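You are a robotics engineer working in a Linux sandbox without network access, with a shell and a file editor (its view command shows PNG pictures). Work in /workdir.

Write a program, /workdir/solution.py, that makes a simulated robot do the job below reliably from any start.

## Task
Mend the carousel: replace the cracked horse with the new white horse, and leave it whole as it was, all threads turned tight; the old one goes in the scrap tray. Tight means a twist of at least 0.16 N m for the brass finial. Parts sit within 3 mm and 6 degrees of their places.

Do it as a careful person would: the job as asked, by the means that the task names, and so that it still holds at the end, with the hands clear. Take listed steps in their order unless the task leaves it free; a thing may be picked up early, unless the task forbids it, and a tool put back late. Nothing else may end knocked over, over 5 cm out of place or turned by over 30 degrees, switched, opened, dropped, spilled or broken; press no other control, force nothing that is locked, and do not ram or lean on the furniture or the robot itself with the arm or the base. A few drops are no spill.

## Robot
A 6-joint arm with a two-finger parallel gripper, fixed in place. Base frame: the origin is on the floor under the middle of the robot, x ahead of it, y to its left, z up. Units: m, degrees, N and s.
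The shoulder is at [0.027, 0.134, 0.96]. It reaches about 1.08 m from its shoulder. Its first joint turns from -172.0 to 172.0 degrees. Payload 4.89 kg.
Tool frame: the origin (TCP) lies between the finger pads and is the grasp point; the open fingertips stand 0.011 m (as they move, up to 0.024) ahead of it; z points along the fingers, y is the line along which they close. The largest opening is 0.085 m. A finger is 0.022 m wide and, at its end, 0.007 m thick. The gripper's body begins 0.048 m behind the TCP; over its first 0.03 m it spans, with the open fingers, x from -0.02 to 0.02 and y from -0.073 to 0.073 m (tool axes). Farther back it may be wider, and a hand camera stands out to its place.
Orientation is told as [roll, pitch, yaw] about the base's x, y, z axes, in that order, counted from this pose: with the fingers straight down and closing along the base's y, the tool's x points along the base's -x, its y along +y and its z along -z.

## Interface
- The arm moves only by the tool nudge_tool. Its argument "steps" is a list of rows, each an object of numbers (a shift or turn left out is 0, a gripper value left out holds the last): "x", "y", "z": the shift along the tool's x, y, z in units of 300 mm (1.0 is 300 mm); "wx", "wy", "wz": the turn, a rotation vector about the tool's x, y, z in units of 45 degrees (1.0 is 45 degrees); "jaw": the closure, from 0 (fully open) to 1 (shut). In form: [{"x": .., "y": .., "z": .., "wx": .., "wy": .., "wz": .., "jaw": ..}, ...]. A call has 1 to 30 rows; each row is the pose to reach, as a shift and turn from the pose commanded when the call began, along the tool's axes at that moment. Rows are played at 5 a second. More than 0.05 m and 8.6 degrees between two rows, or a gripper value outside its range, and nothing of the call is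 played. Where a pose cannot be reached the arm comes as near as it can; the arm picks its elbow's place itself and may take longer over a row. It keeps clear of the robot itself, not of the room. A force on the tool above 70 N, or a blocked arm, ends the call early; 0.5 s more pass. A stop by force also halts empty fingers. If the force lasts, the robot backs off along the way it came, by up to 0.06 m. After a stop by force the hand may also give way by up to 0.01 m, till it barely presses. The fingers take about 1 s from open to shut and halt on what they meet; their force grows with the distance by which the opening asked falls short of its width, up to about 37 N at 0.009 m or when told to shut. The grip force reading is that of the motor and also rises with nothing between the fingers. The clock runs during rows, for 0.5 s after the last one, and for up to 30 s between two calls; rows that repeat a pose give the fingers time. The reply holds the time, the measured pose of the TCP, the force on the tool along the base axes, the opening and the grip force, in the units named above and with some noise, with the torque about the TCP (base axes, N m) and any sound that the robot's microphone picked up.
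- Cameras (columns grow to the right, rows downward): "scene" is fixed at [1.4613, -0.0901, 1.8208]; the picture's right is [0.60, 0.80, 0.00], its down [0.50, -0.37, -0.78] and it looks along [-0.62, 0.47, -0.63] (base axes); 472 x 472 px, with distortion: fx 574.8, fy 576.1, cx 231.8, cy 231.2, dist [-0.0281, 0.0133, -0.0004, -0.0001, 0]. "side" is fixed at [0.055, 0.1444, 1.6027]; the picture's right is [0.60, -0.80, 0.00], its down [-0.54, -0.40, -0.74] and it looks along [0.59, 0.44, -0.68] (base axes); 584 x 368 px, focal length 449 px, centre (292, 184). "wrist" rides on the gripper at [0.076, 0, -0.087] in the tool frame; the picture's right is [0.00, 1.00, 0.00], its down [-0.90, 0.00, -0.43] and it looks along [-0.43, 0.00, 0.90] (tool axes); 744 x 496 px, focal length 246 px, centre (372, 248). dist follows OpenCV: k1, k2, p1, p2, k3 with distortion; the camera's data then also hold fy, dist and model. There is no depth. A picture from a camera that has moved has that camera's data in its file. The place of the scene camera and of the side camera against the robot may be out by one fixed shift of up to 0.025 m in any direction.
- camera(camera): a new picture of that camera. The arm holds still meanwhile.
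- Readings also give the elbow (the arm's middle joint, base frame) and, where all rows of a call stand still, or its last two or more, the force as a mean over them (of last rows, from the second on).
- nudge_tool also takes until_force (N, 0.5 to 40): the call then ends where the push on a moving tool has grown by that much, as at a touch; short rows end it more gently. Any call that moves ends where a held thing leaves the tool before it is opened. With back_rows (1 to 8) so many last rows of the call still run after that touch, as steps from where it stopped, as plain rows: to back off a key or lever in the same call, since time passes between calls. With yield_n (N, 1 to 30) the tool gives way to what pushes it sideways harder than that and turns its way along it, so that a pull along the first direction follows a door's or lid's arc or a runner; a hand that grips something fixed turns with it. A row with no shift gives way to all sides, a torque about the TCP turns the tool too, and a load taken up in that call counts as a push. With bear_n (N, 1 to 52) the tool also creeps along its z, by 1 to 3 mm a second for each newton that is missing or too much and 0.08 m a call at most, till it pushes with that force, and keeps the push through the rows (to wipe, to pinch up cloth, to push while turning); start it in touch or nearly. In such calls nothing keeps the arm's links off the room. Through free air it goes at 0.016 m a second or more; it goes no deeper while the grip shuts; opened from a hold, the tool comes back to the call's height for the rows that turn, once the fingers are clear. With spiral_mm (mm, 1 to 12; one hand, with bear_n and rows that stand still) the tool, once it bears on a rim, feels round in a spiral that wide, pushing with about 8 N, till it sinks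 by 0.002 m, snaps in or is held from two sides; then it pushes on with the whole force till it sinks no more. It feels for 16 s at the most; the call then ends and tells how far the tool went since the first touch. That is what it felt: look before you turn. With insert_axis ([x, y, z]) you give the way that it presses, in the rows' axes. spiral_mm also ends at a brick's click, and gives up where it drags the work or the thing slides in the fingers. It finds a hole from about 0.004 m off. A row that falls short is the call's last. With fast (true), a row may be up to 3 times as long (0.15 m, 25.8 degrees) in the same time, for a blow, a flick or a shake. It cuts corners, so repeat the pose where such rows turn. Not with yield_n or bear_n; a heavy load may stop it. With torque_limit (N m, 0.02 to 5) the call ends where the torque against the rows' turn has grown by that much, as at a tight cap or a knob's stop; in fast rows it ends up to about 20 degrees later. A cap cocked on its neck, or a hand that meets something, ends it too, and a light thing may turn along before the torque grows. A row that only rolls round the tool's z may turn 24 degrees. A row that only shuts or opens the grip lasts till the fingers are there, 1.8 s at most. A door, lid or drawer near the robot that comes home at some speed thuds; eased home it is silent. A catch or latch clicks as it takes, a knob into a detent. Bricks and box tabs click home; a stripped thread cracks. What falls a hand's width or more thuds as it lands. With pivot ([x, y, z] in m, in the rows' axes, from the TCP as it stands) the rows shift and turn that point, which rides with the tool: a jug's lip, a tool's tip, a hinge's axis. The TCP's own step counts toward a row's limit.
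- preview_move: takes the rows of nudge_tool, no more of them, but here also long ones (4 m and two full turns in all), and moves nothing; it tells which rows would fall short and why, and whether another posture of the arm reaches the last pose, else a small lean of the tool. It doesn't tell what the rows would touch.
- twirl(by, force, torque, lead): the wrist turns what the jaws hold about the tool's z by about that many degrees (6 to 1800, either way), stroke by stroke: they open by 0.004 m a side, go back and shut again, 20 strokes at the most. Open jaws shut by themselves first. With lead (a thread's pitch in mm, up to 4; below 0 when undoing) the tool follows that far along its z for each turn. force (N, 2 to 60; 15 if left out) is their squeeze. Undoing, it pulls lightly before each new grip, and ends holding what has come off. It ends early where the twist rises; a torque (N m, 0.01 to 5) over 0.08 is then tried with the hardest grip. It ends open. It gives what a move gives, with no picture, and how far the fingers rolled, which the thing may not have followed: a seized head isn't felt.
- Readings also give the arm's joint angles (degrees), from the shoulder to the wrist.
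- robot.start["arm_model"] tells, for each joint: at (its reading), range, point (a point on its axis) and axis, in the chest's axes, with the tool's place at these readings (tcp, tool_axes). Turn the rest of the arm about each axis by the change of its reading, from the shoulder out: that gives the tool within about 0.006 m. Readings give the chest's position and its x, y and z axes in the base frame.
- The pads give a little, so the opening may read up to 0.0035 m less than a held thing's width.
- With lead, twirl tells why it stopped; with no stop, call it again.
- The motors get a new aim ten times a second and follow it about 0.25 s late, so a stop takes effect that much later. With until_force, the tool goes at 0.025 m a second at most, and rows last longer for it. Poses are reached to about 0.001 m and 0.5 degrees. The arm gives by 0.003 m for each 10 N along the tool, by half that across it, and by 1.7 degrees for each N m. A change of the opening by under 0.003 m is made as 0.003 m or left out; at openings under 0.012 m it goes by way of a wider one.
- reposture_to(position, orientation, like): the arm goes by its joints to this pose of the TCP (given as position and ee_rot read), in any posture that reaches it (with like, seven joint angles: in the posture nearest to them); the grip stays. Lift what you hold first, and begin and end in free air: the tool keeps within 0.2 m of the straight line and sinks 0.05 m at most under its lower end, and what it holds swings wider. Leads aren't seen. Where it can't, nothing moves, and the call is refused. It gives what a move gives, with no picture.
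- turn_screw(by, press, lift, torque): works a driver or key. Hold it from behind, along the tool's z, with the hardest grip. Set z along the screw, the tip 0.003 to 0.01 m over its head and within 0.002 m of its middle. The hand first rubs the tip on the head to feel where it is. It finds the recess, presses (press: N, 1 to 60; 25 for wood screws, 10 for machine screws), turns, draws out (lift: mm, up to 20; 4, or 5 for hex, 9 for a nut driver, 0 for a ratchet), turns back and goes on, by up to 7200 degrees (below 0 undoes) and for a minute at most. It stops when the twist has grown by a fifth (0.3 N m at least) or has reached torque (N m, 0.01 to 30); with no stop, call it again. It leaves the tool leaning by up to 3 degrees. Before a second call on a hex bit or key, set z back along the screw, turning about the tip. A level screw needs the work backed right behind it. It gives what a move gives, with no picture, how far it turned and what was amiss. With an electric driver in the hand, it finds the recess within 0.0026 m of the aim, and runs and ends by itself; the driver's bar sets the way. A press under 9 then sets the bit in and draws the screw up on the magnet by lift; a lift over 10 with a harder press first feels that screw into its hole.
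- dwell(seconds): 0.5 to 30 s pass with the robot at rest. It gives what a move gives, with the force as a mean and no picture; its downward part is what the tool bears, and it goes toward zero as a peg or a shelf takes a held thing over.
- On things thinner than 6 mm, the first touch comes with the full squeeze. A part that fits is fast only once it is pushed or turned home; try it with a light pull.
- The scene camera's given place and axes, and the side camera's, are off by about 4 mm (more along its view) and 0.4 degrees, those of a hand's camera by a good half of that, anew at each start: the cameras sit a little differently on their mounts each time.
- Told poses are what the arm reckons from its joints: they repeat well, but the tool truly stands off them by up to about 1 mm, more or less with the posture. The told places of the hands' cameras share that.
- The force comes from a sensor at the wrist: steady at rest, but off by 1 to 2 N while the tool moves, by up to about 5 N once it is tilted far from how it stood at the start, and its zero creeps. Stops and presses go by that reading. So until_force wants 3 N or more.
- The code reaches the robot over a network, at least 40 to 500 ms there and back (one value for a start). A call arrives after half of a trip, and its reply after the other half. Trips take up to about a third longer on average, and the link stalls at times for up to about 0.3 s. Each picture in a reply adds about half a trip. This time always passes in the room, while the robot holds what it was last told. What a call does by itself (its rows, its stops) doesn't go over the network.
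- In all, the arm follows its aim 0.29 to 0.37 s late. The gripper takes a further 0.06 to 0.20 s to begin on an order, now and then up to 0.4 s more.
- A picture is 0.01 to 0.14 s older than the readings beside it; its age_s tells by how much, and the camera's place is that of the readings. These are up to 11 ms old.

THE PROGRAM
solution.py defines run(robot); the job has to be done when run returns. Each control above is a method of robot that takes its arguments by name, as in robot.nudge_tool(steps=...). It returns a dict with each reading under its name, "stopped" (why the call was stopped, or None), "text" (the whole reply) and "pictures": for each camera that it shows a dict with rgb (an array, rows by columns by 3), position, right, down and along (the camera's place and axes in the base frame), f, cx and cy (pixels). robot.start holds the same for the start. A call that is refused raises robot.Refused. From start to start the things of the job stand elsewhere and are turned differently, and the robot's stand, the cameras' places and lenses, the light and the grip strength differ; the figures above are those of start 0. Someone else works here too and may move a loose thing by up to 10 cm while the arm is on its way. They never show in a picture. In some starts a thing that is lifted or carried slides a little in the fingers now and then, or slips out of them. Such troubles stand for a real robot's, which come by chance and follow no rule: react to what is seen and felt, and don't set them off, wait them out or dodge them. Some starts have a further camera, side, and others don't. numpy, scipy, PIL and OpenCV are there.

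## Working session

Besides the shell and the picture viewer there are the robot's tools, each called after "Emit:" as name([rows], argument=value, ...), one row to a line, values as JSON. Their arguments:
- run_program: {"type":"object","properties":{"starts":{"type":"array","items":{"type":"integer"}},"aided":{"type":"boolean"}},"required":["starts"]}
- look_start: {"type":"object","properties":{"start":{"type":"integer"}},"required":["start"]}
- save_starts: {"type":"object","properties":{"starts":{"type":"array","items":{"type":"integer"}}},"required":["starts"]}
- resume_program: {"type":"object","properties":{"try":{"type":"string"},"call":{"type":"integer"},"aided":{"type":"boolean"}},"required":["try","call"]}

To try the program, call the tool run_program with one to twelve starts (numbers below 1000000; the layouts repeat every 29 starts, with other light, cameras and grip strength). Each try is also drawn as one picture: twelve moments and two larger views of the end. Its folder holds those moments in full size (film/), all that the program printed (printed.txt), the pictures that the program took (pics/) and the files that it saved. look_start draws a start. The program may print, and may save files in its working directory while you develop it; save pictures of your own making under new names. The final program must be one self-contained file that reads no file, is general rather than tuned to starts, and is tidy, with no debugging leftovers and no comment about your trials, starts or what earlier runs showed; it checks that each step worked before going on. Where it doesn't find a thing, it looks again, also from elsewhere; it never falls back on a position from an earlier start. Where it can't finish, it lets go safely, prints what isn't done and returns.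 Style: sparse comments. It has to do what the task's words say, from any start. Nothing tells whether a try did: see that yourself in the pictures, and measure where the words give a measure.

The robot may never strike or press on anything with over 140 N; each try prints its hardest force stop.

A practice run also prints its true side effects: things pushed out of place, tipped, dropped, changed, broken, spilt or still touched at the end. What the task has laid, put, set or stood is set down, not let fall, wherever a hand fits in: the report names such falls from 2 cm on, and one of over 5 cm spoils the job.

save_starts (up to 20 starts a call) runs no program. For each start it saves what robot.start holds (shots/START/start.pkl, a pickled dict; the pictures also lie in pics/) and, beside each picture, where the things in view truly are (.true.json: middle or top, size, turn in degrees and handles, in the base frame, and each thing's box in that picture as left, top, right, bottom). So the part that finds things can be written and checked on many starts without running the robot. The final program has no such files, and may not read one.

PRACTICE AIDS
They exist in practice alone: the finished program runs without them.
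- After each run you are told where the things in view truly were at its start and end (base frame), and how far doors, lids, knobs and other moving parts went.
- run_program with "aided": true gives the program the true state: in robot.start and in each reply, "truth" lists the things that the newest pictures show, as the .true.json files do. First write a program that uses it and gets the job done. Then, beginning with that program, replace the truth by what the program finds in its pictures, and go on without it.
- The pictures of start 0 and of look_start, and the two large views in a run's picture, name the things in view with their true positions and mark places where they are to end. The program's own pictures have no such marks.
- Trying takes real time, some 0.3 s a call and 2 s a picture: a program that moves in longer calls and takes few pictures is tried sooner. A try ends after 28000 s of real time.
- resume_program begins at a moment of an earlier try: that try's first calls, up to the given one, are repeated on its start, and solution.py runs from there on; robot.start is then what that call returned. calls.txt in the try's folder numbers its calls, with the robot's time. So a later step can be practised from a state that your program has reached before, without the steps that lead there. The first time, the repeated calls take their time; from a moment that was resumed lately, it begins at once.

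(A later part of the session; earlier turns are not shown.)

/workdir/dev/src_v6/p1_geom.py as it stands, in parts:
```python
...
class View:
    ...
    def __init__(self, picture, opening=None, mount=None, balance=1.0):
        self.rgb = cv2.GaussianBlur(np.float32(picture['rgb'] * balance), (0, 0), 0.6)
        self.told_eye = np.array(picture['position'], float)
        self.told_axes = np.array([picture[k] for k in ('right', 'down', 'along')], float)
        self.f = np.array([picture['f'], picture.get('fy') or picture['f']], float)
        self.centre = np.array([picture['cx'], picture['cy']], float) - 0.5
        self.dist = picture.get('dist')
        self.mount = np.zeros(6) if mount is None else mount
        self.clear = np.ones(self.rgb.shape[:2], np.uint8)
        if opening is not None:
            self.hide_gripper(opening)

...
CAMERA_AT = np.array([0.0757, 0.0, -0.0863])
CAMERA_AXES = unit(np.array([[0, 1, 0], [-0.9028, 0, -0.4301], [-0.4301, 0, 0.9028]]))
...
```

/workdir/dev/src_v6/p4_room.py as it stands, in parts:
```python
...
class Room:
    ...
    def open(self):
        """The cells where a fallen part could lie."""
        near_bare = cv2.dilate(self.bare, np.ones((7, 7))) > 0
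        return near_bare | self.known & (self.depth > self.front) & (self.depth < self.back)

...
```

Emit:
run_program(starts=[4000,4001,4002,4003,4004,4005,4006,4007,4008,4009,4010,4011])

```text
start 4000: the program ran to its end; ended at 448 s after 242 calls; force stops 0; side effects: none; picture: runs/044_start4000/film.png
truly, at the start (base frame, m): carousel base middle [0.464, 0.634, 0.899], turned 19.0 degrees; white horse middle [0.651, 0.534, 0.855], turned -2.0 degrees; white horse middle [0.511, 0.651, 0.891], turned 109.0 degrees; white horse middle [0.417, 0.616, 0.891], turned -71.0 degrees; striped canopy middle [0.464, 0.634, 0.961], turned 19.0 degrees; brass finial middle [0.464, 0.634, 1.004], turned 19.0 degrees; cracked horse middle [0.481, 0.587, 0.891], turned 19.0 degrees; scrap tray top [0.255, 0.615, 0.804], turned 0.0 degrees; tissue box middle [-0.001, 0.679, 0.836], turned 18.0 degrees
truly, at the end (base frame, m): carousel base middle [0.464, 0.633, 0.899], turned 19.0 degrees; white horse middle [0.482, 0.586, 0.891], turned 19.0 degrees; white horse middle [0.511, 0.65, 0.891], turned 109.0 degrees; striped canopy middle [0.464, 0.634, 0.961], turned 19.0 degrees; brass finial middle [0.464, 0.633, 1.004], turned 64.0 degrees; cracked horse middle [0.252, 0.608, 0.811], turned -19.0 degrees; scrap tray top [0.255, 0.614, 0.804], turned 0.0 degrees; scrap tray middle [0.255, 0.614, 0.817], turned 0.0 degrees; wooden block middle [0.65, 0.534, 0.808], turned -2.0 degrees
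truly, parts that move: top wrapping sideboard drawer slides from 0 (shut) to 308 (open) mm: 0 at the start, 0 to 0 on the way, 0 at the end; middle wrapping sideboard drawer slides from 0 (shut) to 308 (open) mm: 0 at the start, 0 to 0 on the way, 0 at the end
The carousel is mended.

start 4001: the program ran to its end; ended at 443 s after 251 calls; force stops 0; side effects: none; picture: runs/044_start4001/film.png
truly, at the start (base frame, m): carousel base middle [0.538, 0.506, 0.899], turned 2.0 degrees; white horse middle [0.712, 0.447, 0.855], turned 19.0 degrees; white horse middle [0.588, 0.509, 0.891], turned 92.0 degrees; white horse middle [0.535, 0.555, 0.891], turned -178.0 degrees; white horse middle [0.488, 0.502, 0.891], turned -88.0 degrees; striped canopy middle [0.538, 0.506, 0.961], turned 2.0 degrees; brass finial middle [0.538, 0.506, 1.004], turned 2.0 degrees; cracked horse middle [0.541, 0.456, 0.891], turned 2.0 degrees; scrap tray top [0.355, 0.515, 0.804], turned 0.0 degrees; tissue box middle [0.099, 0.579, 0.836], turned 18.0 degrees; scrap tray middle [0.355, 0.515, 0.817], turned 0.0 degrees
truly, at the end (base frame, m): carousel base middle [0.538, 0.506, 0.899], turned 2.0 degrees; white horse middle [0.541, 0.455, 0.891], turned 2.0 degrees; white horse middle [0.588, 0.509, 0.891], turned 92.0 degrees; white horse middle [0.488, 0.503, 0.891], turned -88.0 degrees; striped canopy middle [0.537, 0.505, 0.961], turned 2.0 degrees; brass finial middle [0.538, 0.506, 1.004], turned 70.0 degrees; cracked horse middle [0.355, 0.505, 0.811], turned -16.0 degrees; scrap tray top [0.355, 0.515, 0.804], turned 0.0 degrees; scrap tray middle [0.355, 0.515, 0.817], turned 0.0 degrees; wooden block middle [0.711, 0.447, 0.808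], turned 19.0 degrees
truly, parts that move: top wrapping sideboard drawer slides from 0 (shut) to 308 (open) mm: 0 at the start, 0 to 0 on the way, 0 at the end; middle wrapping sideboard drawer slides from 0 (shut) to 308 (open) mm: 0 at the start, 0 to 0 on the way, 0 at the end
The carousel is mended.

start 4002: the program ran to its end; ended at 477 s after 249 calls; force stops 0; side effects: none; picture: runs/044_start4002/film.png
truly, at the start (base frame, m): carousel base middle [0.573, 0.685, 0.899], turned -23.0 degrees; white horse middle [0.722, 0.509, 0.855], turned -32.0 degrees; white horse middle [0.619, 0.666, 0.891], turned 67.0 degrees; white horse middle [0.591, 0.732, 0.891], turned 157.0 degrees; white horse middle [0.526, 0.704, 0.891], turned -113.0 degrees; striped canopy middle [0.573, 0.685, 0.961], turned -23.0 degrees; brass finial middle [0.573, 0.685, 1.004], turned -23.0 degrees; cracked horse middle [0.554, 0.639, 0.891], turned -23.0 degrees; scrap tray top [0.355, 0.565, 0.804], turned 0.0 degrees; scrap tray middle [0.355, 0.565, 0.817], turned 0.0 degrees
truly, at the end (base frame, m): carousel base middle [0.572, 0.685, 0.899], turned -23.0 degrees; white horse middle [0.553, 0.639, 0.891], turned -24.0 degrees; white horse middle [0.618, 0.666, 0.891], turned 67.0 degrees; white horse middle [0.591, 0.731, 0.891], turned 157.0 degrees; striped canopy middle [0.572, 0.684, 0.961], turned -23.0 degrees; brass finial middle [0.572, 0.685, 1.004], turned -26.0 degrees; cracked horse middle [0.351, 0.557, 0.811], turned -22.0 degrees; scrap tray top [0.355, 0.565, 0.804], turned 0.0 degrees; scrap tray middle [0.355, 0.565, 0.817], turned 0.0 degrees; wooden block middle [0.721, 0.51, 0.808], turned -32.0 degrees
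truly, parts that move: top wrapping sideboard drawer slides from 0 (shut) to 308 (open) mm: 0 at the start, 0 to 0 on the way, 0 at the end; middle wrapping sideboard drawer slides from 0 (shut) to 308 (open) mm: 0 at the start, 0 to 0 on the way, 0 at the end
The carousel is mended.

start 4003: the program ran to its end; ended at 461 s after 258 calls; force stops 0; side effects: none; picture: runs/044_start4003/film.png
truly, at the start (base frame, m): carousel base middle [0.474, 0.638, 0.899], turned 10.0 degrees; white horse middle [0.664, 0.503, 0.855], turned 13.0 degrees; white horse middle [0.523, 0.647, 0.891], turned 100.0 degrees; white horse middle [0.465, 0.687, 0.891], turned -170.0 degrees; white horse middle [0.425, 0.629, 0.891], turned -80.0 degrees; striped canopy middle [0.474, 0.638, 0.961], turned 10.0 degrees; brass finial middle [0.474, 0.638, 1.004], turned 10.0 degrees; cracked horse middle [0.483, 0.589, 0.891], turned 10.0 degrees; scrap tray top [0.255, 0.565, 0.804], turned 0.0 degrees; scrap tray middle [0.255, 0.565, 0.817], turned 0.0 degrees; tissue box middle [-0.002, 0.629, 0.836], turned 18.0 degrees
truly, at the end (base frame, m): carousel base middle [0.474, 0.637, 0.899], turned 9.0 degrees; white horse middle [0.484, 0.588, 0.891], turned 9.0 degrees; white horse middle [0.523, 0.647, 0.891], turned 99.0 degrees; white horse middle [0.465, 0.686, 0.891], turned -171.0 degrees; white horse middle [0.425, 0.628, 0.891], turned -81.0 degrees; striped canopy middle [0.474, 0.637, 0.961], turned 9.0 degrees; brass finial middle [0.474, 0.637, 1.004], turned 78.0 degrees; cracked horse middle [0.256, 0.556, 0.811], turned 11.0 degrees; scrap tray top [0.255, 0.565, 0.804], turned 0.0 degrees; scrap tray middle [0.255, 0.565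, 0.817], turned 0.0 degrees; wooden block middle [0.663, 0.503, 0.808], turned 13.0 degrees
truly, parts that move: top wrapping sideboard drawer slides from 0 (shut) to 308 (open) mm: 0 at the start, 0 to 0 on the way, 0 at the end
The carousel is mended.

start 4004: the program ran to its end; ended at 431 s after 247 calls; force stops 0; side effects: none; picture: runs/044_start4004/film.png
truly, at the start (base frame, m): carousel base middle [0.567, 0.539, 0.899], turned 7.0 degrees; white horse middle [0.731, 0.474, 0.855], turned 33.0 degrees; white horse middle [0.616, 0.546, 0.891], turned 97.0 degrees; white horse middle [0.517, 0.532, 0.891], turned -83.0 degrees; striped canopy middle [0.567, 0.539, 0.961], turned 7.0 degrees; brass finial middle [0.567, 0.539, 1.004], turned 7.0 degrees; cracked horse middle [0.574, 0.49, 0.891], turned 7.0 degrees; scrap tray top [0.355, 0.515, 0.804], turned 0.0 degrees; scrap tray middle [0.355, 0.515, 0.817], turned 0.0 degrees; tissue box middle [0.099, 0.579, 0.836], turned 18.0 degrees
truly, at the end (base frame, m): carousel base middle [0.567, 0.539, 0.899], turned 7.0 degrees; white horse middle [0.574, 0.49, 0.891], turned 6.0 degrees; white horse middle [0.617, 0.546, 0.891], turned 97.0 degrees; white horse middle [0.518, 0.533, 0.891], turned -83.0 degrees; striped canopy middle [0.568, 0.54, 0.961], turned 6.0 degrees; brass finial middle [0.567, 0.539, 1.004], turned 45.0 degrees; cracked horse middle [0.351, 0.507, 0.811], turned -30.0 degrees; scrap tray top [0.355, 0.515, 0.804], turned 0.0 degrees; scrap tray middle [0.355, 0.515, 0.817], turned 0.0 degrees; wooden block middle [0.73, 0.473, 0.808], turned 33.0 degrees
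truly, parts that move: top wrapping sideboard drawer slides from 0 (shut) to 308 (open) mm: 0 at the start, 0 to 0 on the way, 0 at the end; middle wrapping sideboard drawer slides from 0 (shut) to 308 (open) mm: 0 at the start, 0 to 0 on the way, 0 at the end
The carousel is mended.

start 4005: the program ran to its end; ended at 506 s after 261 calls; force stops 0; side effects: none; picture: runs/044_start4005/film.png
truly, at the start (base frame, m): carousel base middle [0.535, 0.654, 0.899], turned -1.0 degrees; white horse middle [0.747, 0.613, 0.855], turned -30.0 degrees; white horse middle [0.585, 0.654, 0.891], turned 89.0 degrees; white horse middle [0.535, 0.704, 0.891], turned 179.0 degrees; white horse middle [0.485, 0.654, 0.891], turned -91.0 degrees; striped canopy middle [0.535, 0.654, 0.961], turned -1.0 degrees; brass finial middle [0.535, 0.654, 1.004], turned -1.0 degrees; cracked horse middle [0.535, 0.604, 0.891], turned -1.0 degrees; scrap tray top [0.305, 0.665, 0.804], turned 0.0 degrees
truly, at the end (base frame, m): carousel base middle [0.536, 0.654, 0.899], turned -1.0 degrees; white horse middle [0.536, 0.604, 0.891], turned -1.0 degrees; white horse middle [0.586, 0.654, 0.891], turned 89.0 degrees; white horse middle [0.536, 0.703, 0.891], turned 179.0 degrees; white horse middle [0.486, 0.653, 0.891], turned -91.0 degrees; striped canopy middle [0.536, 0.654, 0.961], turned -1.0 degrees; brass finial middle [0.536, 0.654, 1.004], turned 21.0 degrees; cracked horse middle [0.298, 0.656, 0.811], turned -59.0 degrees; scrap tray top [0.305, 0.665, 0.804], turned 0.0 degrees; scrap tray middle [0.305, 0.665, 0.817], turned 0.0 degrees
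truly, parts that move: top wrapping sideboard drawer slides from 0 (shut) to 308 (open) mm: 0 at the start, 0 to 0 on the way, 0 at the end; middle wrapping sideboard drawer slides from 0 (shut) to 308 (open) mm: 0 at the start, 0 to 0 on the way, 0 at the end
The carousel is mended.

start 4006: the program ran to its end; ended at 488 s after 237 calls; force stops 0; side effects: none; picture: runs/044_start4006/film.png
truly, at the start (base frame, m): carousel base middle [0.56, 0.641, 0.899], turned -15.0 degrees; white horse middle [0.738, 0.576, 0.855], turned -24.0 degrees; white horse middle [0.609, 0.629, 0.891], turned 75.0 degrees; white horse middle [0.572, 0.69, 0.891], turned 165.0 degrees; white horse middle [0.512, 0.653, 0.891], turned -105.0 degrees; striped canopy middle [0.56, 0.641, 0.961], turned -15.0 degrees; brass finial middle [0.56, 0.641, 1.004], turned -15.0 degrees; cracked horse middle [0.549, 0.592, 0.891], turned -15.0 degrees; scrap tray top [0.355, 0.615, 0.804], turned 0.0 degrees
truly, at the end (base frame, m): carousel base middle [0.56, 0.641, 0.899], turned -15.0 degrees; white horse middle [0.549, 0.592, 0.891], turned -15.0 degrees; white horse middle [0.609, 0.629, 0.891], turned 75.0 degrees; white horse middle [0.572, 0.69, 0.891], turned 165.0 degrees; white horse middle [0.512, 0.653, 0.891], turned -105.0 degrees; striped canopy middle [0.56, 0.641, 0.961], turned -15.0 degrees; brass finial middle [0.56, 0.641, 1.004], turned 38.0 degrees; cracked horse middle [0.348, 0.618, 0.811], turned -113.0 degrees; scrap tray top [0.355, 0.615, 0.804], turned 0.0 degrees; scrap tray middle [0.355, 0.615, 0.817], turned 0.0 degrees; wooden block middle [0.738, 0.576, 0.808], turned -24.0 degrees
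truly, parts that move: top wrapping sideboard drawer slides from 0 (shut) to 308 (open) mm: 0 at the start, 0 to 0 on the way, 0 at the end; middle wrapping sideboard drawer slides from 0 (shut) to 308 (open) mm: 0 at the start, 0 to 0 on the way, 0 at the end
The carousel is mended.

start 4007: the program ran to its end; ended at 439 s after 253 calls; force stops 0; side effects: none; picture: runs/044_start4007/film.png
truly, at the start (base frame, m): carousel base middle [0.47, 0.58, 0.899], turned 9.0 degrees; white horse middle [0.62, 0.542, 0.855], turned -11.0 degrees; white horse middle [0.519, 0.588, 0.891], turned 99.0 degrees; white horse middle [0.461, 0.629, 0.891], turned -171.0 degrees; white horse middle [0.42, 0.571, 0.891], turned -81.0 degrees; striped canopy middle [0.47, 0.58, 0.961], turned 9.0 degrees; brass finial middle [0.47, 0.58, 1.004], turned 9.0 degrees; cracked horse middle [0.478, 0.53, 0.891], turned 9.0 degrees; scrap tray top [0.255, 0.565, 0.804], turned 0.0 degrees
truly, at the end (base frame, m): carousel base middle [0.47, 0.58, 0.899], turned 9.0 degrees; white horse middle [0.479, 0.531, 0.891], turned 9.0 degrees; white horse middle [0.519, 0.589, 0.891], turned 99.0 degrees; white horse middle [0.462, 0.629, 0.891], turned -171.0 degrees; white horse middle [0.421, 0.571, 0.891], turned -81.0 degrees; striped canopy middle [0.471, 0.58, 0.961], turned 9.0 degrees; brass finial middle [0.47, 0.58, 1.004], turned 64.0 degrees; cracked horse middle [0.251, 0.557, 0.811], turned -30.0 degrees; scrap tray top [0.255, 0.565, 0.804], turned 0.0 degrees; scrap tray middle [0.255, 0.565, 0.817], turned 0.0 degrees; wooden block middle [0.619, 0.542, 0.808], turned -11.0 degrees
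truly, parts that move: top wrapping sideboard drawer slides from 0 (shut) to 308 (open) mm: 0 at the start, 0 to 0 on the way, 0 at the end; middle wrapping sideboard drawer slides from 0 (shut) to 308 (open) mm: 0 at the start, 0 to 0 on the way, 0 at the end
The carousel is mended.

start 4008: the program ran to its end; ended at 450 s after 244 calls; force stops 0; side effects: none; picture: runs/044_start4008/film.png
truly, at the start (base frame, m): carousel base middle [0.56, 0.669, 0.899], turned 21.0 degrees; white horse middle [0.628, 0.486, 0.855], turned 3.0 degrees; white horse middle [0.607, 0.688, 0.891], turned 111.0 degrees; white horse middle [0.541, 0.715, 0.891], turned -159.0 degrees; white horse middle [0.514, 0.65, 0.891], turned -69.0 degrees; striped canopy middle [0.56, 0.669, 0.961], turned 21.0 degrees; brass finial middle [0.56, 0.669, 1.004], turned 21.0 degrees; cracked horse middle [0.579, 0.622, 0.891], turned 21.0 degrees; scrap tray top [0.355, 0.565, 0.804], turned 0.0 degrees; scrap tray middle [0.355, 0.565, 0.817], turned 0.0 degrees
truly, at the end (base frame, m): carousel base middle [0.56, 0.668, 0.899], turned 21.0 degrees; white horse middle [0.579, 0.622, 0.891], turned 21.0 degrees; white horse middle [0.606, 0.687, 0.891], turned 111.0 degrees; white horse middle [0.541, 0.714, 0.891], turned -159.0 degrees; white horse middle [0.514, 0.649, 0.891], turned -69.0 degrees; striped canopy middle [0.56, 0.668, 0.961], turned 21.0 degrees; brass finial middle [0.56, 0.668, 1.004], turned 58.0 degrees; cracked horse middle [0.352, 0.557, 0.811], turned -37.0 degrees; scrap tray top [0.355, 0.565, 0.804], turned 0.0 degrees; scrap tray middle [0.355, 0.565, 0.817], turned 0.0 degrees; wooden block middle [0.627, 0.486, 0.808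], turned 3.0 degrees
truly, parts that move: top wrapping sideboard drawer slides from 0 (shut) to 308 (open) mm: 0 at the start, 0 to 0 on the way, 0 at the end; middle wrapping sideboard drawer slides from 0 (shut) to 308 (open) mm: 0 at the start, 0 to 0 on the way, 0 at the end
The carousel is mended.

start 4009: the program ran to its end; ended at 474 s after 254 calls; force stops 0; side effects: none; picture: runs/044_start4009/film.png
truly, at the start (base frame, m): carousel base middle [0.59, 0.6, 0.899], turned 8.0 degrees; white horse middle [0.781, 0.551, 0.855], turned -25.0 degrees; white horse middle [0.639, 0.608, 0.891], turned 98.0 degrees; white horse middle [0.581, 0.649, 0.891], turned -172.0 degrees; white horse middle [0.54, 0.592, 0.891], turned -82.0 degrees; striped canopy middle [0.59, 0.6, 0.961], turned 8.0 degrees; brass finial middle [0.59, 0.6, 1.004], turned 8.0 degrees; cracked horse middle [0.598, 0.55, 0.891], turned 8.0 degrees; scrap tray top [0.355, 0.615, 0.804], turned 0.0 degrees
truly, at the end (base frame, m): carousel base middle [0.59, 0.6, 0.899], turned 8.0 degrees; white horse middle [0.598, 0.551, 0.891], turned 8.0 degrees; white horse middle [0.639, 0.609, 0.891], turned 98.0 degrees; white horse middle [0.582, 0.65, 0.891], turned -172.0 degrees; white horse middle [0.541, 0.593, 0.891], turned -82.0 degrees; striped canopy middle [0.59, 0.601, 0.961], turned 8.0 degrees; brass finial middle [0.59, 0.6, 1.004], turned 48.0 degrees; cracked horse middle [0.362, 0.62, 0.811], turned 108.0 degrees; scrap tray top [0.355, 0.615, 0.804], turned 0.0 degrees; scrap tray middle [0.355, 0.615, 0.817], turned 0.0 degrees
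truly, parts that move: top wrapping sideboard drawer slides from 0 (shut) to 308 (open) mm: 0 at the start, 0 to 0 on the way, 0 at the end
The carousel is mended.

start 4010: the program ran to its end; ended at 449 s after 267 calls; force stops 0; side effects: none; picture: runs/044_start4010/film.png
truly, at the start (base frame, m): carousel base middle [0.514, 0.636, 0.899], turned -19.0 degrees; white horse middle [0.69, 0.474, 0.855], turned -3.0 degrees; white horse middle [0.561, 0.621, 0.891], turned 71.0 degrees; white horse middle [0.528, 0.684, 0.891], turned 161.0 degrees; white horse middle [0.466, 0.651, 0.891], turned -109.0 degrees; striped canopy middle [0.514, 0.636, 0.961], turned -19.0 degrees; brass finial middle [0.514, 0.636, 1.004], turned -19.0 degrees; cracked horse middle [0.499, 0.589, 0.891], turned -19.0 degrees; scrap tray top [0.305, 0.515, 0.804], turned 0.0 degrees; scrap tray middle [0.305, 0.515, 0.817], turned 0.0 degrees
truly, at the end (base frame, m): carousel base middle [0.514, 0.636, 0.899], turned -19.0 degrees; white horse middle [0.499, 0.588, 0.891], turned -19.0 degrees; white horse middle [0.562, 0.62, 0.891], turned 71.0 degrees; white horse middle [0.53, 0.683, 0.891], turned 161.0 degrees; white horse middle [0.467, 0.651, 0.891], turned -109.0 degrees; striped canopy middle [0.514, 0.635, 0.961], turned -19.0 degrees; brass finial middle [0.514, 0.636, 1.004], turned 89.0 degrees; cracked horse middle [0.297, 0.516, 0.811], turned -98.0 degrees; scrap tray top [0.305, 0.515, 0.804], turned 0.0 degrees; scrap tray middle [0.305, 0.515, 0.817], turned 0.0 degrees; wooden block middle [0.689, 0.474, 0.808], turned -3.0 degrees
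truly, parts that move: top wrapping sideboard drawer slides from 0 (shut) to 308 (open) mm: 0 at the start, 0 to 0 on the way, 0 at the end; middle wrapping sideboard drawer slides from 0 (shut) to 308 (open) mm: 0 at the start, 0 to 0 on the way, 0 at the end
The carousel is mended.

start 4011: the program ran to its end; ended at 456 s after 261 calls; force stops 0; side effects: none; picture: runs/044_start4011/film.png
truly, at the start (base frame, m): carousel base middle [0.522, 0.709, 0.899], turned 23.0 degrees; white horse middle [0.74, 0.655, 0.855], turned -22.0 degrees; white horse middle [0.568, 0.73, 0.891], turned 113.0 degrees; white horse middle [0.502, 0.755, 0.891], turned -157.0 degrees; white horse middle [0.476, 0.689, 0.891], turned -67.0 degrees; striped canopy middle [0.522, 0.709, 0.961], turned 23.0 degrees; brass finial middle [0.522, 0.709, 1.004], turned 23.0 degrees; cracked horse middle [0.542, 0.664, 0.891], turned 23.0 degrees; scrap tray top [0.305, 0.715, 0.804], turned 0.0 degrees
truly, at the end (base frame, m): carousel base middle [0.522, 0.709, 0.899], turned 23.0 degrees; white horse middle [0.542, 0.663, 0.891], turned 22.0 degrees; white horse middle [0.568, 0.729, 0.891], turned 112.0 degrees; white horse middle [0.502, 0.754, 0.891], turned -158.0 degrees; white horse middle [0.477, 0.689, 0.891], turned -67.0 degrees; striped canopy middle [0.523, 0.709, 0.961], turned 22.0 degrees; brass finial middle [0.522, 0.709, 1.004], turned 67.0 degrees; cracked horse middle [0.31, 0.719, 0.811], turned 122.0 degrees; scrap tray top [0.305, 0.715, 0.804], turned 0.0 degrees; scrap tray middle [0.305, 0.715, 0.817], turned 0.0 degrees
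truly, parts that move: top wrapping sideboard drawer slides from 0 (shut) to 308 (open) mm: 0 at the start, 0 to 0 on the way, 0 at the end
The carousel is mended.
```

View /workdir/runs/044_start4010/film.png

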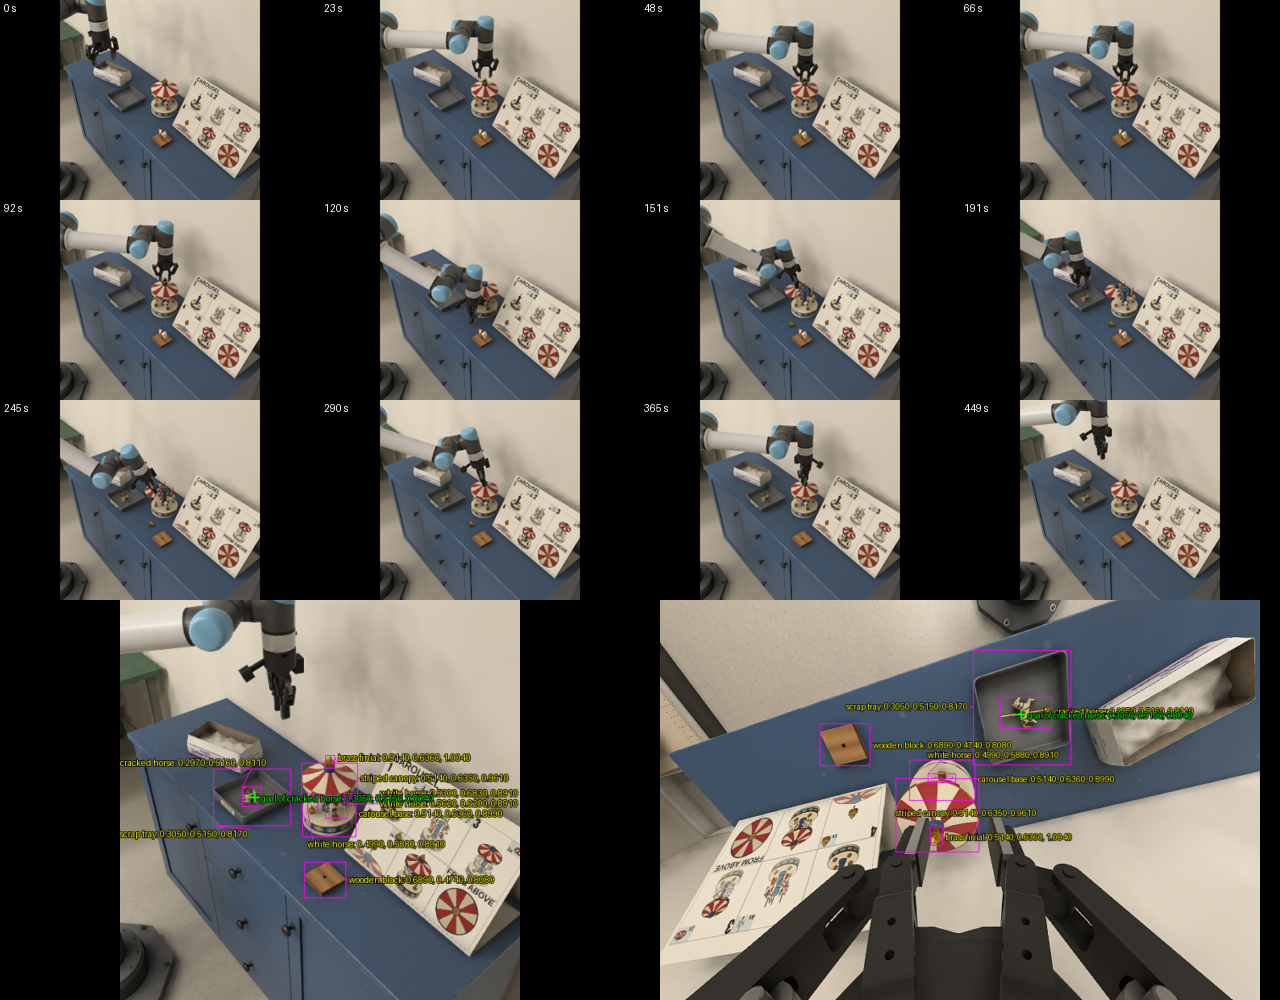

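Emit:
run_program(starts=[4012,4013,4014,4015,4016,4017,4018,4019,4020,4021,4022,4023])

```text
start 4012: the program ran to its end; ended at 446 s after 257 calls; force stops 0; side effects: none; picture: runs/045_start4012/film.png
truly, at the start (base frame, m): carousel base middle [0.475, 0.674, 0.899], turned 20.0 degrees; white horse middle [0.649, 0.604, 0.855], turned -34.0 degrees; white horse middle [0.522, 0.692, 0.891], turned 110.0 degrees; white horse middle [0.457, 0.72, 0.891], turned -160.0 degrees; white horse middle [0.428, 0.656, 0.891], turned -70.0 degrees; striped canopy middle [0.475, 0.674, 0.961], turned 20.0 degrees; brass finial middle [0.475, 0.674, 1.004], turned 20.0 degrees; cracked horse middle [0.493, 0.627, 0.891], turned 20.0 degrees; scrap tray top [0.255, 0.665, 0.804], turned 0.0 degrees
truly, at the end (base frame, m): carousel base middle [0.475, 0.673, 0.899], turned 20.0 degrees; white horse middle [0.493, 0.627, 0.891], turned 20.0 degrees; white horse middle [0.521, 0.692, 0.891], turned 110.0 degrees; white horse middle [0.457, 0.72, 0.891], turned -160.0 degrees; white horse middle [0.428, 0.655, 0.891], turned -70.0 degrees; striped canopy middle [0.475, 0.673, 0.961], turned 20.0 degrees; brass finial middle [0.475, 0.673, 1.004], turned 86.0 degrees; cracked horse middle [0.25, 0.66, 0.811], turned -58.0 degrees; scrap tray top [0.254, 0.665, 0.804], turned 0.0 degrees; scrap tray middle [0.254, 0.665, 0.817], turned 0.0 degrees; wooden block middle [0.648, 0.605, 0.808], turned -34.0 degrees
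truly, parts that move: top wrapping sideboard drawer slides from 0 (shut) to 308 (open) mm: 0 at the start, 0 to 0 on the way, 0 at the end; middle wrapping sideboard drawer slides from 0 (shut) to 308 (open) mm: 0 at the start, 0 to 0 on the way, 0 at the end
The carousel is mended.

start 4013: the program ran to its end; ended at 539 s after 260 calls; force stops 0; side effects: none; picture: runs/045_start4013/film.png
truly, at the start (base frame, m): carousel base middle [0.477, 0.629, 0.899], turned -10.0 degrees; white horse middle [0.655, 0.584, 0.855], turned -24.0 degrees; white horse middle [0.526, 0.622, 0.891], turned 80.0 degrees; white horse middle [0.484, 0.678, 0.891], turned 170.0 degrees; white horse middle [0.427, 0.637, 0.891], turned -100.0 degrees; striped canopy middle [0.477, 0.629, 0.961], turned -10.0 degrees; brass finial middle [0.477, 0.629, 1.004], turned -10.0 degrees; cracked horse middle [0.469, 0.58, 0.891], turned -10.0 degrees; scrap tray top [0.255, 0.615, 0.804], turned 0.0 degrees
truly, at the end (base frame, m): carousel base middle [0.477, 0.629, 0.899], turned -10.0 degrees; white horse middle [0.47, 0.579, 0.891], turned -10.0 degrees; white horse middle [0.526, 0.621, 0.891], turned 80.0 degrees; white horse middle [0.485, 0.678, 0.891], turned 170.0 degrees; white horse middle [0.428, 0.636, 0.891], turned -100.0 degrees; striped canopy middle [0.477, 0.628, 0.961], turned -10.0 degrees; brass finial middle [0.477, 0.629, 1.004], turned -20.0 degrees; cracked horse middle [0.25, 0.609, 0.811], turned -29.0 degrees; scrap tray top [0.255, 0.614, 0.804], turned 0.0 degrees; scrap tray middle [0.255, 0.614, 0.817], turned 0.0 degrees; wooden block middle [0.654, 0.584, 0.808], turned -24.0 degrees
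truly, parts that move: top wrapping sideboard drawer slides from 0 (shut) to 308 (open) mm: 0 at the start, 0 to 0 on the way, 0 at the end; middle wrapping sideboard drawer slides from 0 (shut) to 308 (open) mm: 0 at the start, 0 to 0 on the way, 0 at the end
Could not screw the finial tight: stopped in row 4: the held thing left the tool; the commanded pose is now the measured one.
The carousel is mended.

start 4014: the program ran to its end; ended at 458 s after 246 calls; force stops 0; side effects: none; picture: runs/045_start4014/film.png
truly, at the start (base frame, m): carousel base middle [0.475, 0.643, 0.899], turned 13.0 degrees; white horse middle [0.677, 0.521, 0.855], turned 18.0 degrees; white horse middle [0.524, 0.655, 0.891], turned 103.0 degrees; white horse middle [0.463, 0.692, 0.891], turned -167.0 degrees; white horse middle [0.426, 0.631, 0.891], turned -77.0 degrees; striped canopy middle [0.475, 0.643, 0.961], turned 13.0 degrees; brass finial middle [0.475, 0.643, 1.004], turned 13.0 degrees; cracked horse middle [0.487, 0.595, 0.891], turned 13.0 degrees; scrap tray top [0.255, 0.565, 0.804], turned 0.0 degrees
truly, at the end (base frame, m): carousel base middle [0.475, 0.643, 0.899], turned 12.0 degrees; white horse middle [0.486, 0.594, 0.891], turned 12.0 degrees; white horse middle [0.523, 0.655, 0.891], turned 102.0 degrees; white horse middle [0.463, 0.692, 0.891], turned -168.0 degrees; white horse middle [0.426, 0.631, 0.891], turned -78.0 degrees; striped canopy middle [0.475, 0.642, 0.961], turned 12.0 degrees; brass finial middle [0.475, 0.643, 1.004], turned 109.0 degrees; cracked horse middle [0.252, 0.557, 0.811], turned -27.0 degrees; scrap tray top [0.255, 0.565, 0.804], turned 0.0 degrees; scrap tray middle [0.255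, 0.565, 0.817], turned 0.0 degrees
truly, parts that move: top wrapping sideboard drawer slides from 0 (shut) to 308 (open) mm: 0 at the start, 0 to 0 on the way, 0 at the end; middle wrapping sideboard drawer slides from 0 (shut) to 308 (open) mm: 0 at the start, 0 to 0 on the way, 0 at the end
The carousel is mended.

start 4015: the program ran to its end; ended at 478 s after 247 calls; force stops 0; side effects: none; picture: runs/045_start4015/film.png
truly, at the start (base frame, m): carousel base middle [0.448, 0.727, 0.899], turned -7.0 degrees; white horse middle [0.651, 0.511, 0.855], turned -18.0 degrees; white horse middle [0.498, 0.721, 0.891], turned 83.0 degrees; white horse middle [0.454, 0.777, 0.891], turned 173.0 degrees; white horse middle [0.399, 0.732, 0.891], turned -97.0 degrees; striped canopy middle [0.448, 0.727, 0.961], turned -7.0 degrees; brass finial middle [0.448, 0.727, 1.004], turned -7.0 degrees; cracked horse middle [0.443, 0.677, 0.891], turned -7.0 degrees; scrap tray top [0.255, 0.565, 0.804], turned 0.0 degrees; scrap tray middle [0.255, 0.565, 0.817], turned 0.0 degrees
truly, at the end (base frame, m): carousel base middle [0.449, 0.726, 0.899], turned -8.0 degrees; white horse middle [0.443, 0.676, 0.891], turned -8.0 degrees; white horse middle [0.498, 0.721, 0.891], turned 82.0 degrees; white horse middle [0.454, 0.776, 0.891], turned 172.0 degrees; white horse middle [0.399, 0.732, 0.891], turned -98.0 degrees; striped canopy middle [0.449, 0.726, 0.961], turned -8.0 degrees; brass finial middle [0.449, 0.726, 1.004], turned 27.0 degrees; cracked horse middle [0.249, 0.559, 0.811], turned -25.0 degrees; scrap tray top [0.255, 0.564, 0.804], turned 0.0 degrees; scrap tray middle [0.255, 0.564, 0.817], turned 0.0 degrees
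truly, parts that move: top wrapping sideboard drawer slides from 0 (shut) to 308 (open) mm: 0 at the start, 0 to 0 on the way, 0 at the end; middle wrapping sideboard drawer slides from 0 (shut) to 308 (open) mm: 0 at the start, 0 to 0 on the way, 0 at the end
The carousel is mended.

start 4016: the program ran to its end; ended at 422 s after 237 calls; force stops 0; side effects: none; picture: runs/045_start4016/film.png
truly, at the start (base frame, m): carousel base middle [0.517, 0.594, 0.899], turned 4.0 degrees; white horse middle [0.749, 0.622, 0.855], turned -5.0 degrees; white horse middle [0.567, 0.598, 0.891], turned 94.0 degrees; white horse middle [0.512, 0.644, 0.891], turned -176.0 degrees; white horse middle [0.467, 0.59, 0.891], turned -86.0 degrees; striped canopy middle [0.517, 0.594, 0.961], turned 4.0 degrees; brass finial middle [0.517, 0.594, 1.004], turned 4.0 degrees; cracked horse middle [0.521, 0.544, 0.891], turned 4.0 degrees; scrap tray top [0.305, 0.615, 0.804], turned 0.0 degrees
truly, at the end (base frame, m): carousel base middle [0.517, 0.594, 0.899], turned 4.0 degrees; white horse middle [0.521, 0.544, 0.891], turned 5.0 degrees; white horse middle [0.567, 0.598, 0.891], turned 94.0 degrees; white horse middle [0.512, 0.644, 0.891], turned -176.0 degrees; white horse middle [0.467, 0.59, 0.891], turned -86.0 degrees; striped canopy middle [0.517, 0.594, 0.961], turned 4.0 degrees; brass finial middle [0.517, 0.594, 1.004], turned 72.0 degrees; cracked horse middle [0.305, 0.607, 0.811], turned -15.0 degrees; scrap tray top [0.305, 0.614, 0.804], turned 0.0 degrees; scrap tray middle [0.305, 0.614, 0.817], turned 0.0 degrees
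truly, parts that move: top wrapping sideboard drawer slides from 0 (shut) to 308 (open) mm: 0 at the start, 0 to 0 on the way, 0 at the end
The carousel is mended.

start 4017: the program ran to its end; ended at 680 s after 320 calls; force stops 0; side effects: carousel horse old on the floor; picture: runs/045_start4017/film.png
truly, at the start (base frame, m): carousel base middle [0.424, 0.555, 0.899], turned 14.0 degrees; white horse middle [0.591, 0.492, 0.855], turned 2.0 degrees; white horse middle [0.472, 0.568, 0.891], turned 104.0 degrees; white horse middle [0.411, 0.603, 0.891], turned -166.0 degrees; white horse middle [0.376, 0.542, 0.891], turned -76.0 degrees; striped canopy middle [0.424, 0.555, 0.961], turned 14.0 degrees; brass finial middle [0.424, 0.555, 1.004], turned 14.0 degrees; cracked horse middle [0.437, 0.507, 0.891], turned 14.0 degrees; scrap tray top [0.205, 0.565, 0.804], turned 0.0 degrees
truly, at the end (base frame, m): carousel base middle [0.424, 0.555, 0.899], turned 14.0 degrees; white horse middle [0.437, 0.507, 0.891], turned 14.0 degrees; white horse middle [0.472, 0.568, 0.891], turned 104.0 degrees; white horse middle [0.411, 0.603, 0.891], turned -166.0 degrees; white horse middle [0.376, 0.542, 0.891], turned -76.0 degrees; striped canopy middle [0.424, 0.555, 0.961], turned 14.0 degrees; brass finial middle [0.424, 0.555, 1.004], turned 79.0 degrees; cracked horse middle [0.241, -0.092, 0.007], turned 131.0 degrees; scrap tray top [0.205, 0.565, 0.804], turned 0.0 degrees; scrap tray middle [0.205, 0.565, 0.817], turned 0.0 degrees; wooden block middle [0.59, 0.492, 0.808], turned 2.0 degrees
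truly, parts that move: top wrapping sideboard drawer slides from 0 (shut) to 308 (open) mm: 0 at the start, 0 to 0 on the way, 0 at the end
Could not lay the cracked horse in the tray: stopped in row 6: the held thing left the tool; the commanded pose is now the measured one.
Could not lay the cracked horse in the tray: the cracked horse is not found.
Could not put the canopy back: stopped in row 7: the held thing left the tool; the commanded pose is now the measured one.
Not done: lay the cracked horse in the tray.

start 4018: the program ran to its end; ended at 469 s after 257 calls; force stops 0; side effects: none; picture: runs/045_start4018/film.png
truly, at the start (base frame, m): carousel base middle [0.617, 0.605, 0.899], turned 4.0 degrees; white horse middle [0.813, 0.544, 0.855], turned -10.0 degrees; white horse middle [0.667, 0.609, 0.891], turned 94.0 degrees; white horse middle [0.613, 0.655, 0.891], turned -176.0 degrees; white horse middle [0.567, 0.601, 0.891], turned -86.0 degrees; striped canopy middle [0.617, 0.605, 0.961], turned 4.0 degrees; brass finial middle [0.617, 0.605, 1.004], turned 4.0 degrees; cracked horse middle [0.621, 0.555, 0.891], turned 4.0 degrees; scrap tray top [0.405, 0.615, 0.804], turned 0.0 degrees
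truly, at the end (base frame, m): carousel base middle [0.617, 0.605, 0.899], turned 3.0 degrees; white horse middle [0.621, 0.555, 0.891], turned 3.0 degrees; white horse middle [0.667, 0.609, 0.891], turned 93.0 degrees; white horse middle [0.613, 0.654, 0.891], turned -177.0 degrees; white horse middle [0.567, 0.601, 0.891], turned -87.0 degrees; striped canopy middle [0.617, 0.604, 0.961], turned 3.0 degrees; brass finial middle [0.617, 0.605, 1.004], turned 51.0 degrees; cracked horse middle [0.412, 0.621, 0.811], turned 124.0 degrees; scrap tray top [0.405, 0.615, 0.804], turned 0.0 degrees; scrap tray middle [0.405, 0.615, 0.817], turned 0.0 degrees
truly, parts that move: top wrapping sideboard drawer slides from 0 (shut) to 308 (open) mm: 0 at the start, 0 to 0 on the way, 0 at the end
The carousel is mended.

start 4019: the program ran to its end; ended at 457 s after 263 calls; force stops 0; side effects: none; picture: runs/045_start4019/film.png
truly, at the start (base frame, m): carousel base middle [0.462, 0.596, 0.899], turned -19.0 degrees; white horse middle [0.704, 0.581, 0.855], turned -3.0 degrees; white horse middle [0.509, 0.581, 0.891], turned 71.0 degrees; white horse middle [0.478, 0.644, 0.891], turned 161.0 degrees; white horse middle [0.414, 0.612, 0.891], turned -109.0 degrees; striped canopy middle [0.462, 0.596, 0.961], turned -19.0 degrees; brass finial middle [0.462, 0.596, 1.004], turned -19.0 degrees; cracked horse middle [0.446, 0.549, 0.891], turned -19.0 degrees; scrap tray top [0.255, 0.615, 0.804], turned 0.0 degrees; scrap tray middle [0.255, 0.615, 0.817], turned 0.0 degrees
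truly, at the end (base frame, m): carousel base middle [0.462, 0.598, 0.899], turned -20.0 degrees; white horse middle [0.446, 0.55, 0.891], turned -21.0 degrees; white horse middle [0.509, 0.581, 0.891], turned 70.0 degrees; white horse middle [0.479, 0.645, 0.891], turned 160.0 degrees; white horse middle [0.415, 0.614, 0.891], turned -110.0 degrees; striped canopy middle [0.462, 0.598, 0.961], turned -20.0 degrees; brass finial middle [0.462, 0.598, 1.004], turned 37.0 degrees; cracked horse middle [0.253, 0.606, 0.811], turned -18.0 degrees; scrap tray top [0.255, 0.614, 0.804], turned 0.0 degrees; scrap tray middle [0.255, 0.614, 0.817], turned 0.0 degrees
truly, parts that move: top wrapping sideboard drawer slides from 0 (shut) to 308 (open) mm: 0 at the start, 0 to 0 on the way, 0 at the end; middle wrapping sideboard drawer slides from 0 (shut) to 308 (open) mm: 0 at the start, 0 to 0 on the way, 0 at the end
The carousel is mended.

start 4020: the program ran to its end; ended at 507 s after 250 calls; force stops 0; side effects: none; picture: runs/045_start4020/film.png
truly, at the start (base frame, m): carousel base middle [0.458, 0.594, 0.899], turned 5.0 degrees; white horse middle [0.645, 0.502, 0.855], turned -30.0 degrees; white horse middle [0.508, 0.6, 0.891], turned 95.0 degrees; white horse middle [0.452, 0.644, 0.891], turned -175.0 degrees; white horse middle [0.408, 0.588, 0.891], turned -85.0 degrees; striped canopy middle [0.458, 0.594, 0.961], turned 5.0 degrees; brass finial middle [0.458, 0.594, 1.004], turned 5.0 degrees; cracked horse middle [0.464, 0.544, 0.891], turned 5.0 degrees; scrap tray top [0.255, 0.565, 0.804], turned 0.0 degrees; scrap tray middle [0.255, 0.565, 0.817], turned 0.0 degrees
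truly, at the end (base frame, m): carousel base middle [0.459, 0.593, 0.899], turned 5.0 degrees; white horse middle [0.464, 0.543, 0.891], turned 5.0 degrees; white horse middle [0.508, 0.599, 0.891], turned 95.0 degrees; white horse middle [0.453, 0.643, 0.891], turned -175.0 degrees; striped canopy middle [0.459, 0.593, 0.961], turned 5.0 degrees; brass finial middle [0.459, 0.593, 1.004], turned 12.0 degrees; cracked horse middle [0.25, 0.557, 0.811], turned -33.0 degrees; scrap tray top [0.255, 0.565, 0.804], turned 0.0 degrees; scrap tray middle [0.255, 0.565, 0.817], turned 0.0 degrees; wooden block middle [0.644, 0.502, 0.808], turned -30.0 degrees
truly, parts that move: top wrapping sideboard drawer slides from 0 (shut) to 308 (open) mm: 0 at the start, 0 to 0 on the way, 0 at the end; middle wrapping sideboard drawer slides from 0 (shut) to 308 (open) mm: 0 at the start, 0 to 0 on the way, 0 at the end
The carousel is mended.

start 4021: the program ran to its end; ended at 420 s after 234 calls; force stops 0; side effects: none; picture: runs/045_start4021/film.png
truly, at the start (base frame, m): carousel base middle [0.622, 0.593, 0.899], turned -30.0 degrees; white horse middle [0.858, 0.477, 0.855], turned -5.0 degrees; white horse middle [0.666, 0.569, 0.891], turned 60.0 degrees; white horse middle [0.646, 0.637, 0.891], turned 150.0 degrees; white horse middle [0.578, 0.617, 0.891], turned -120.0 degrees; striped canopy middle [0.622, 0.593, 0.961], turned -30.0 degrees; brass finial middle [0.622, 0.593, 1.004], turned -30.0 degrees; cracked horse middle [0.598, 0.549, 0.891], turned -30.0 degrees; scrap tray top [0.405, 0.515, 0.804], turned 0.0 degrees; tissue box middle [0.148, 0.579, 0.836], turned 18.0 degrees
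truly, at the end (base frame, m): carousel base middle [0.622, 0.593, 0.899], turned -30.0 degrees; white horse middle [0.597, 0.549, 0.891], turned -30.0 degrees; white horse middle [0.666, 0.569, 0.891], turned 60.0 degrees; white horse middle [0.646, 0.637, 0.891], turned 150.0 degrees; white horse middle [0.578, 0.617, 0.891], turned -120.0 degrees; striped canopy middle [0.622, 0.592, 0.961], turned -30.0 degrees; brass finial middle [0.622, 0.593, 1.004], turned 37.0 degrees; cracked horse middle [0.401, 0.508, 0.811], turned -29.0 degrees; scrap tray top [0.405, 0.515, 0.804], turned 0.0 degrees; scrap tray middle [0.405, 0.515, 0.817], turned 0.0 degrees
truly, parts that move: top wrapping sideboard drawer slides from 0 (shut) to 308 (open) mm: 0 at the start, 0 to 0 on the way, 0 at the end; middle wrapping sideboard drawer slides from 0 (shut) to 308 (open) mm: 0 at the start, 0 to 0 on the way, 0 at the end
The carousel is mended.

start 4022: the program ran to its end; ended at 532 s after 256 calls; force stops 0; side effects: none; picture: runs/045_start4022/film.png
truly, at the start (base frame, m): carousel base middle [0.395, 0.759, 0.899], turned 7.0 degrees; white horse middle [0.612, 0.623, 0.855], turned 0.0 degrees; white horse middle [0.445, 0.766, 0.891], turned 97.0 degrees; white horse middle [0.388, 0.808, 0.891], turned -173.0 degrees; white horse middle [0.346, 0.752, 0.891], turned -83.0 degrees; striped canopy middle [0.395, 0.759, 0.961], turned 7.0 degrees; brass finial middle [0.395, 0.759, 1.004], turned 7.0 degrees; cracked horse middle [0.402, 0.71, 0.891], turned 7.0 degrees; scrap tray top [0.205, 0.665, 0.804], turned 0.0 degrees
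truly, at the end (base frame, m): carousel base middle [0.395, 0.759, 0.899], turned 7.0 degrees; white horse middle [0.402, 0.709, 0.891], turned 7.0 degrees; white horse middle [0.444, 0.766, 0.891], turned 97.0 degrees; white horse middle [0.387, 0.808, 0.891], turned -173.0 degrees; white horse middle [0.345, 0.752, 0.891], turned -83.0 degrees; striped canopy middle [0.395, 0.759, 0.961], turned 7.0 degrees; brass finial middle [0.395, 0.759, 1.004], turned 105.0 degrees; cracked horse middle [0.196, 0.667, 0.811], turned -90.0 degrees; scrap tray top [0.205, 0.665, 0.804], turned 0.0 degrees; scrap tray middle [0.205, 0.665, 0.817], turned 0.0 degrees; wooden block middle [0.611, 0.623, 0.808], turned 0.0 degrees
truly, parts that move: top wrapping sideboard drawer slides from 0 (shut) to 308 (open) mm: 0 at the start, 0 to 0 on the way, 0 at the end; middle wrapping sideboard drawer slides from 0 (shut) to 308 (open) mm: 0 at the start, 0 to 0 on the way, 0 at the end
The carousel is mended.

start 4023: the program ran to its end; ended at 510 s after 246 calls; force stops 0; side effects: none; picture: runs/045_start4023/film.png
truly, at the start (base frame, m): carousel base middle [0.514, 0.625, 0.899], turned 42.0 degrees; white horse middle [0.742, 0.531, 0.855], turned -29.0 degrees; white horse middle [0.55, 0.66, 0.891], turned 132.0 degrees; white horse middle [0.477, 0.591, 0.891], turned -48.0 degrees; striped canopy middle [0.514, 0.625, 0.961], turned 42.0 degrees; brass finial middle [0.514, 0.625, 1.004], turned 42.0 degrees; cracked horse middle [0.548, 0.589, 0.891], turned 42.0 degrees; scrap tray top [0.305, 0.565, 0.804], turned 0.0 degrees
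truly, at the end (base frame, m): carousel base middle [0.514, 0.625, 0.899], turned 42.0 degrees; white horse middle [0.548, 0.589, 0.891], turned 42.0 degrees; white horse middle [0.55, 0.659, 0.891], turned 132.0 degrees; white horse middle [0.477, 0.591, 0.891], turned -48.0 degrees; striped canopy middle [0.514, 0.625, 0.961], turned 42.0 degrees; brass finial middle [0.514, 0.625, 1.004], turned 112.0 degrees; cracked horse middle [0.302, 0.557, 0.811], turned -16.0 degrees; scrap tray top [0.305, 0.565, 0.804], turned 0.0 degrees; scrap tray middle [0.305, 0.565, 0.817], turned 0.0 degrees
truly, parts that move: top wrapping sideboard drawer slides from 0 (shut) to 308 (open) mm: 0 at the start, 0 to 0 on the way, 0 at the end; middle wrapping sideboard drawer slides from 0 (shut) to 308 (open) mm: 0 at the start, 0 to 0 on the way, 0 at the end
The carousel is mended.
```

```bash
cd /workdir; ls runs/045_start4017/pics | grep wrist.png | tr '\n' ' '; cat > /tmp/a.py <<'EOF'
from dev.lib import *
from PIL import Image
R='/workdir/runs/045_start4017/pics/'
fs=sorted(glob.glob(R+'*_wrist.png'))
ims=[]
for f in fs[17:29]:
    n=os.path.basename(f)[:3]
    j=json.load(open(R+n+'_wrist.json')); j['rgb']=np.array(Image.open(R+n+'_wrist.png').convert('RGB'))
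    ax=np.array([j[k] for k in ('right','down','along')]); Rt=ax.T@CAMERA_AXES; tcp=np.array(j['position'])-Rt@CAMERA_AT
    print(n,np.round(tcp,3),np.round(Rt[:,2],2))
    ims.append(cv2.putText(cv2.resize(np.ascontiguousarray(j['rgb'][::-1,::-1,::-1]),None,fx=0.66,fy=0.66),n,(4,20),0,0.7,(0,255,255),2))
cv2.imwrite('/tmp/a.png',np.vstack([np.hstack(ims[i:i+4]) for i in range(0,len(ims),4)]))
EOF
python3 /tmp/a.py
```

```text
000_wrist.png 002_wrist.png 005_wrist.png 008_wrist.png 011_wrist.png 014_wrist.png 016_wrist.png 024_wrist.png 030_wrist.png 037_wrist.png 043_wrist.png 053_wrist.png 060_wrist.png 066_wrist.png 072_wrist.png 079_wrist.png 088_wrist.png 091_wrist.png 097_wrist.png 099_wrist.png 102_wrist.png 110_wrist.png 112_wrist.png 118_wrist.png 121_wrist.png 123_wrist.png 129_wrist.png 134_wrist.png 137_wrist.png 139_wrist.png 142_wrist.png 144_wrist.png 147_wrist.png 149_wrist.png 152_wrist.png 154_wrist.png 156_wrist.png 159_wrist.png 161_wrist.png 163_wrist.png 166_wrist.png 168_wrist.png 170_wrist.png 173_wrist.png 175_wrist.png 177_wrist.png 180_wrist.png 182_wrist.png 184_wrist.png 187_wrist.png 189_wrist.png 191_wrist.png 193_wrist.png 196_wrist.png 198_wrist.png 201_wrist.png 204_wrist.png 206_wrist.png 212_wrist.png 214_wrist.png 219_wrist.png 221_wrist.png 223_wrist.png 233_wrist.png 235_wrist.png 237_wrist.png 244_wrist.png 248_wrist.png 250_wrist.png 252_wrist.png 254_wrist.png 257_wrist.png 259_wrist.png 261_wrist.png 267_wrist.png 269_wrist.png 277_wrist.png 280_wrist.png 282_wrist.png 284_wrist.png 286_wrist.png 292_wrist.png 301_wrist.png 310_wrist.png 315_wrist.png 320_wrist.png 326_wrist.png 331_wrist.png 339_wrist.png 345_wrist.png 350_wrist.png 356_wrist.png 091 [0.238 0.717 0.851] [-0.  0. -1.]
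097 [0.238 0.717 0.856] [-0.  0. -1.]
099 [0.356 0.455 1.171] [ 0.  0. -1.]
102 [0.414 0.543 1.034] [ 0.14  0.22 -0.97]
110 [0.42  0.55  1.072] [ 0.14  0.22 -0.97]
112 [0.353 0.727 0.891] [ 0.2   0.16 -0.97]
118 [0.348 0.722 0.895] [ 0.2   0.16 -0.97]
121 [0.424 0.485 1.04 ] [-0.01  0.34 -0.94]
123 [0.444 0.477 0.971] [-0.15  0.56 -0.82]
129 [0.439 0.497 0.965] [-0.15  0.55 -0.82]
134 [0.313 0.5   0.965] [-0.14  0.55 -0.82]
137 [0.321 0.495 0.919] [-0.1   0.14 -0.98]
```

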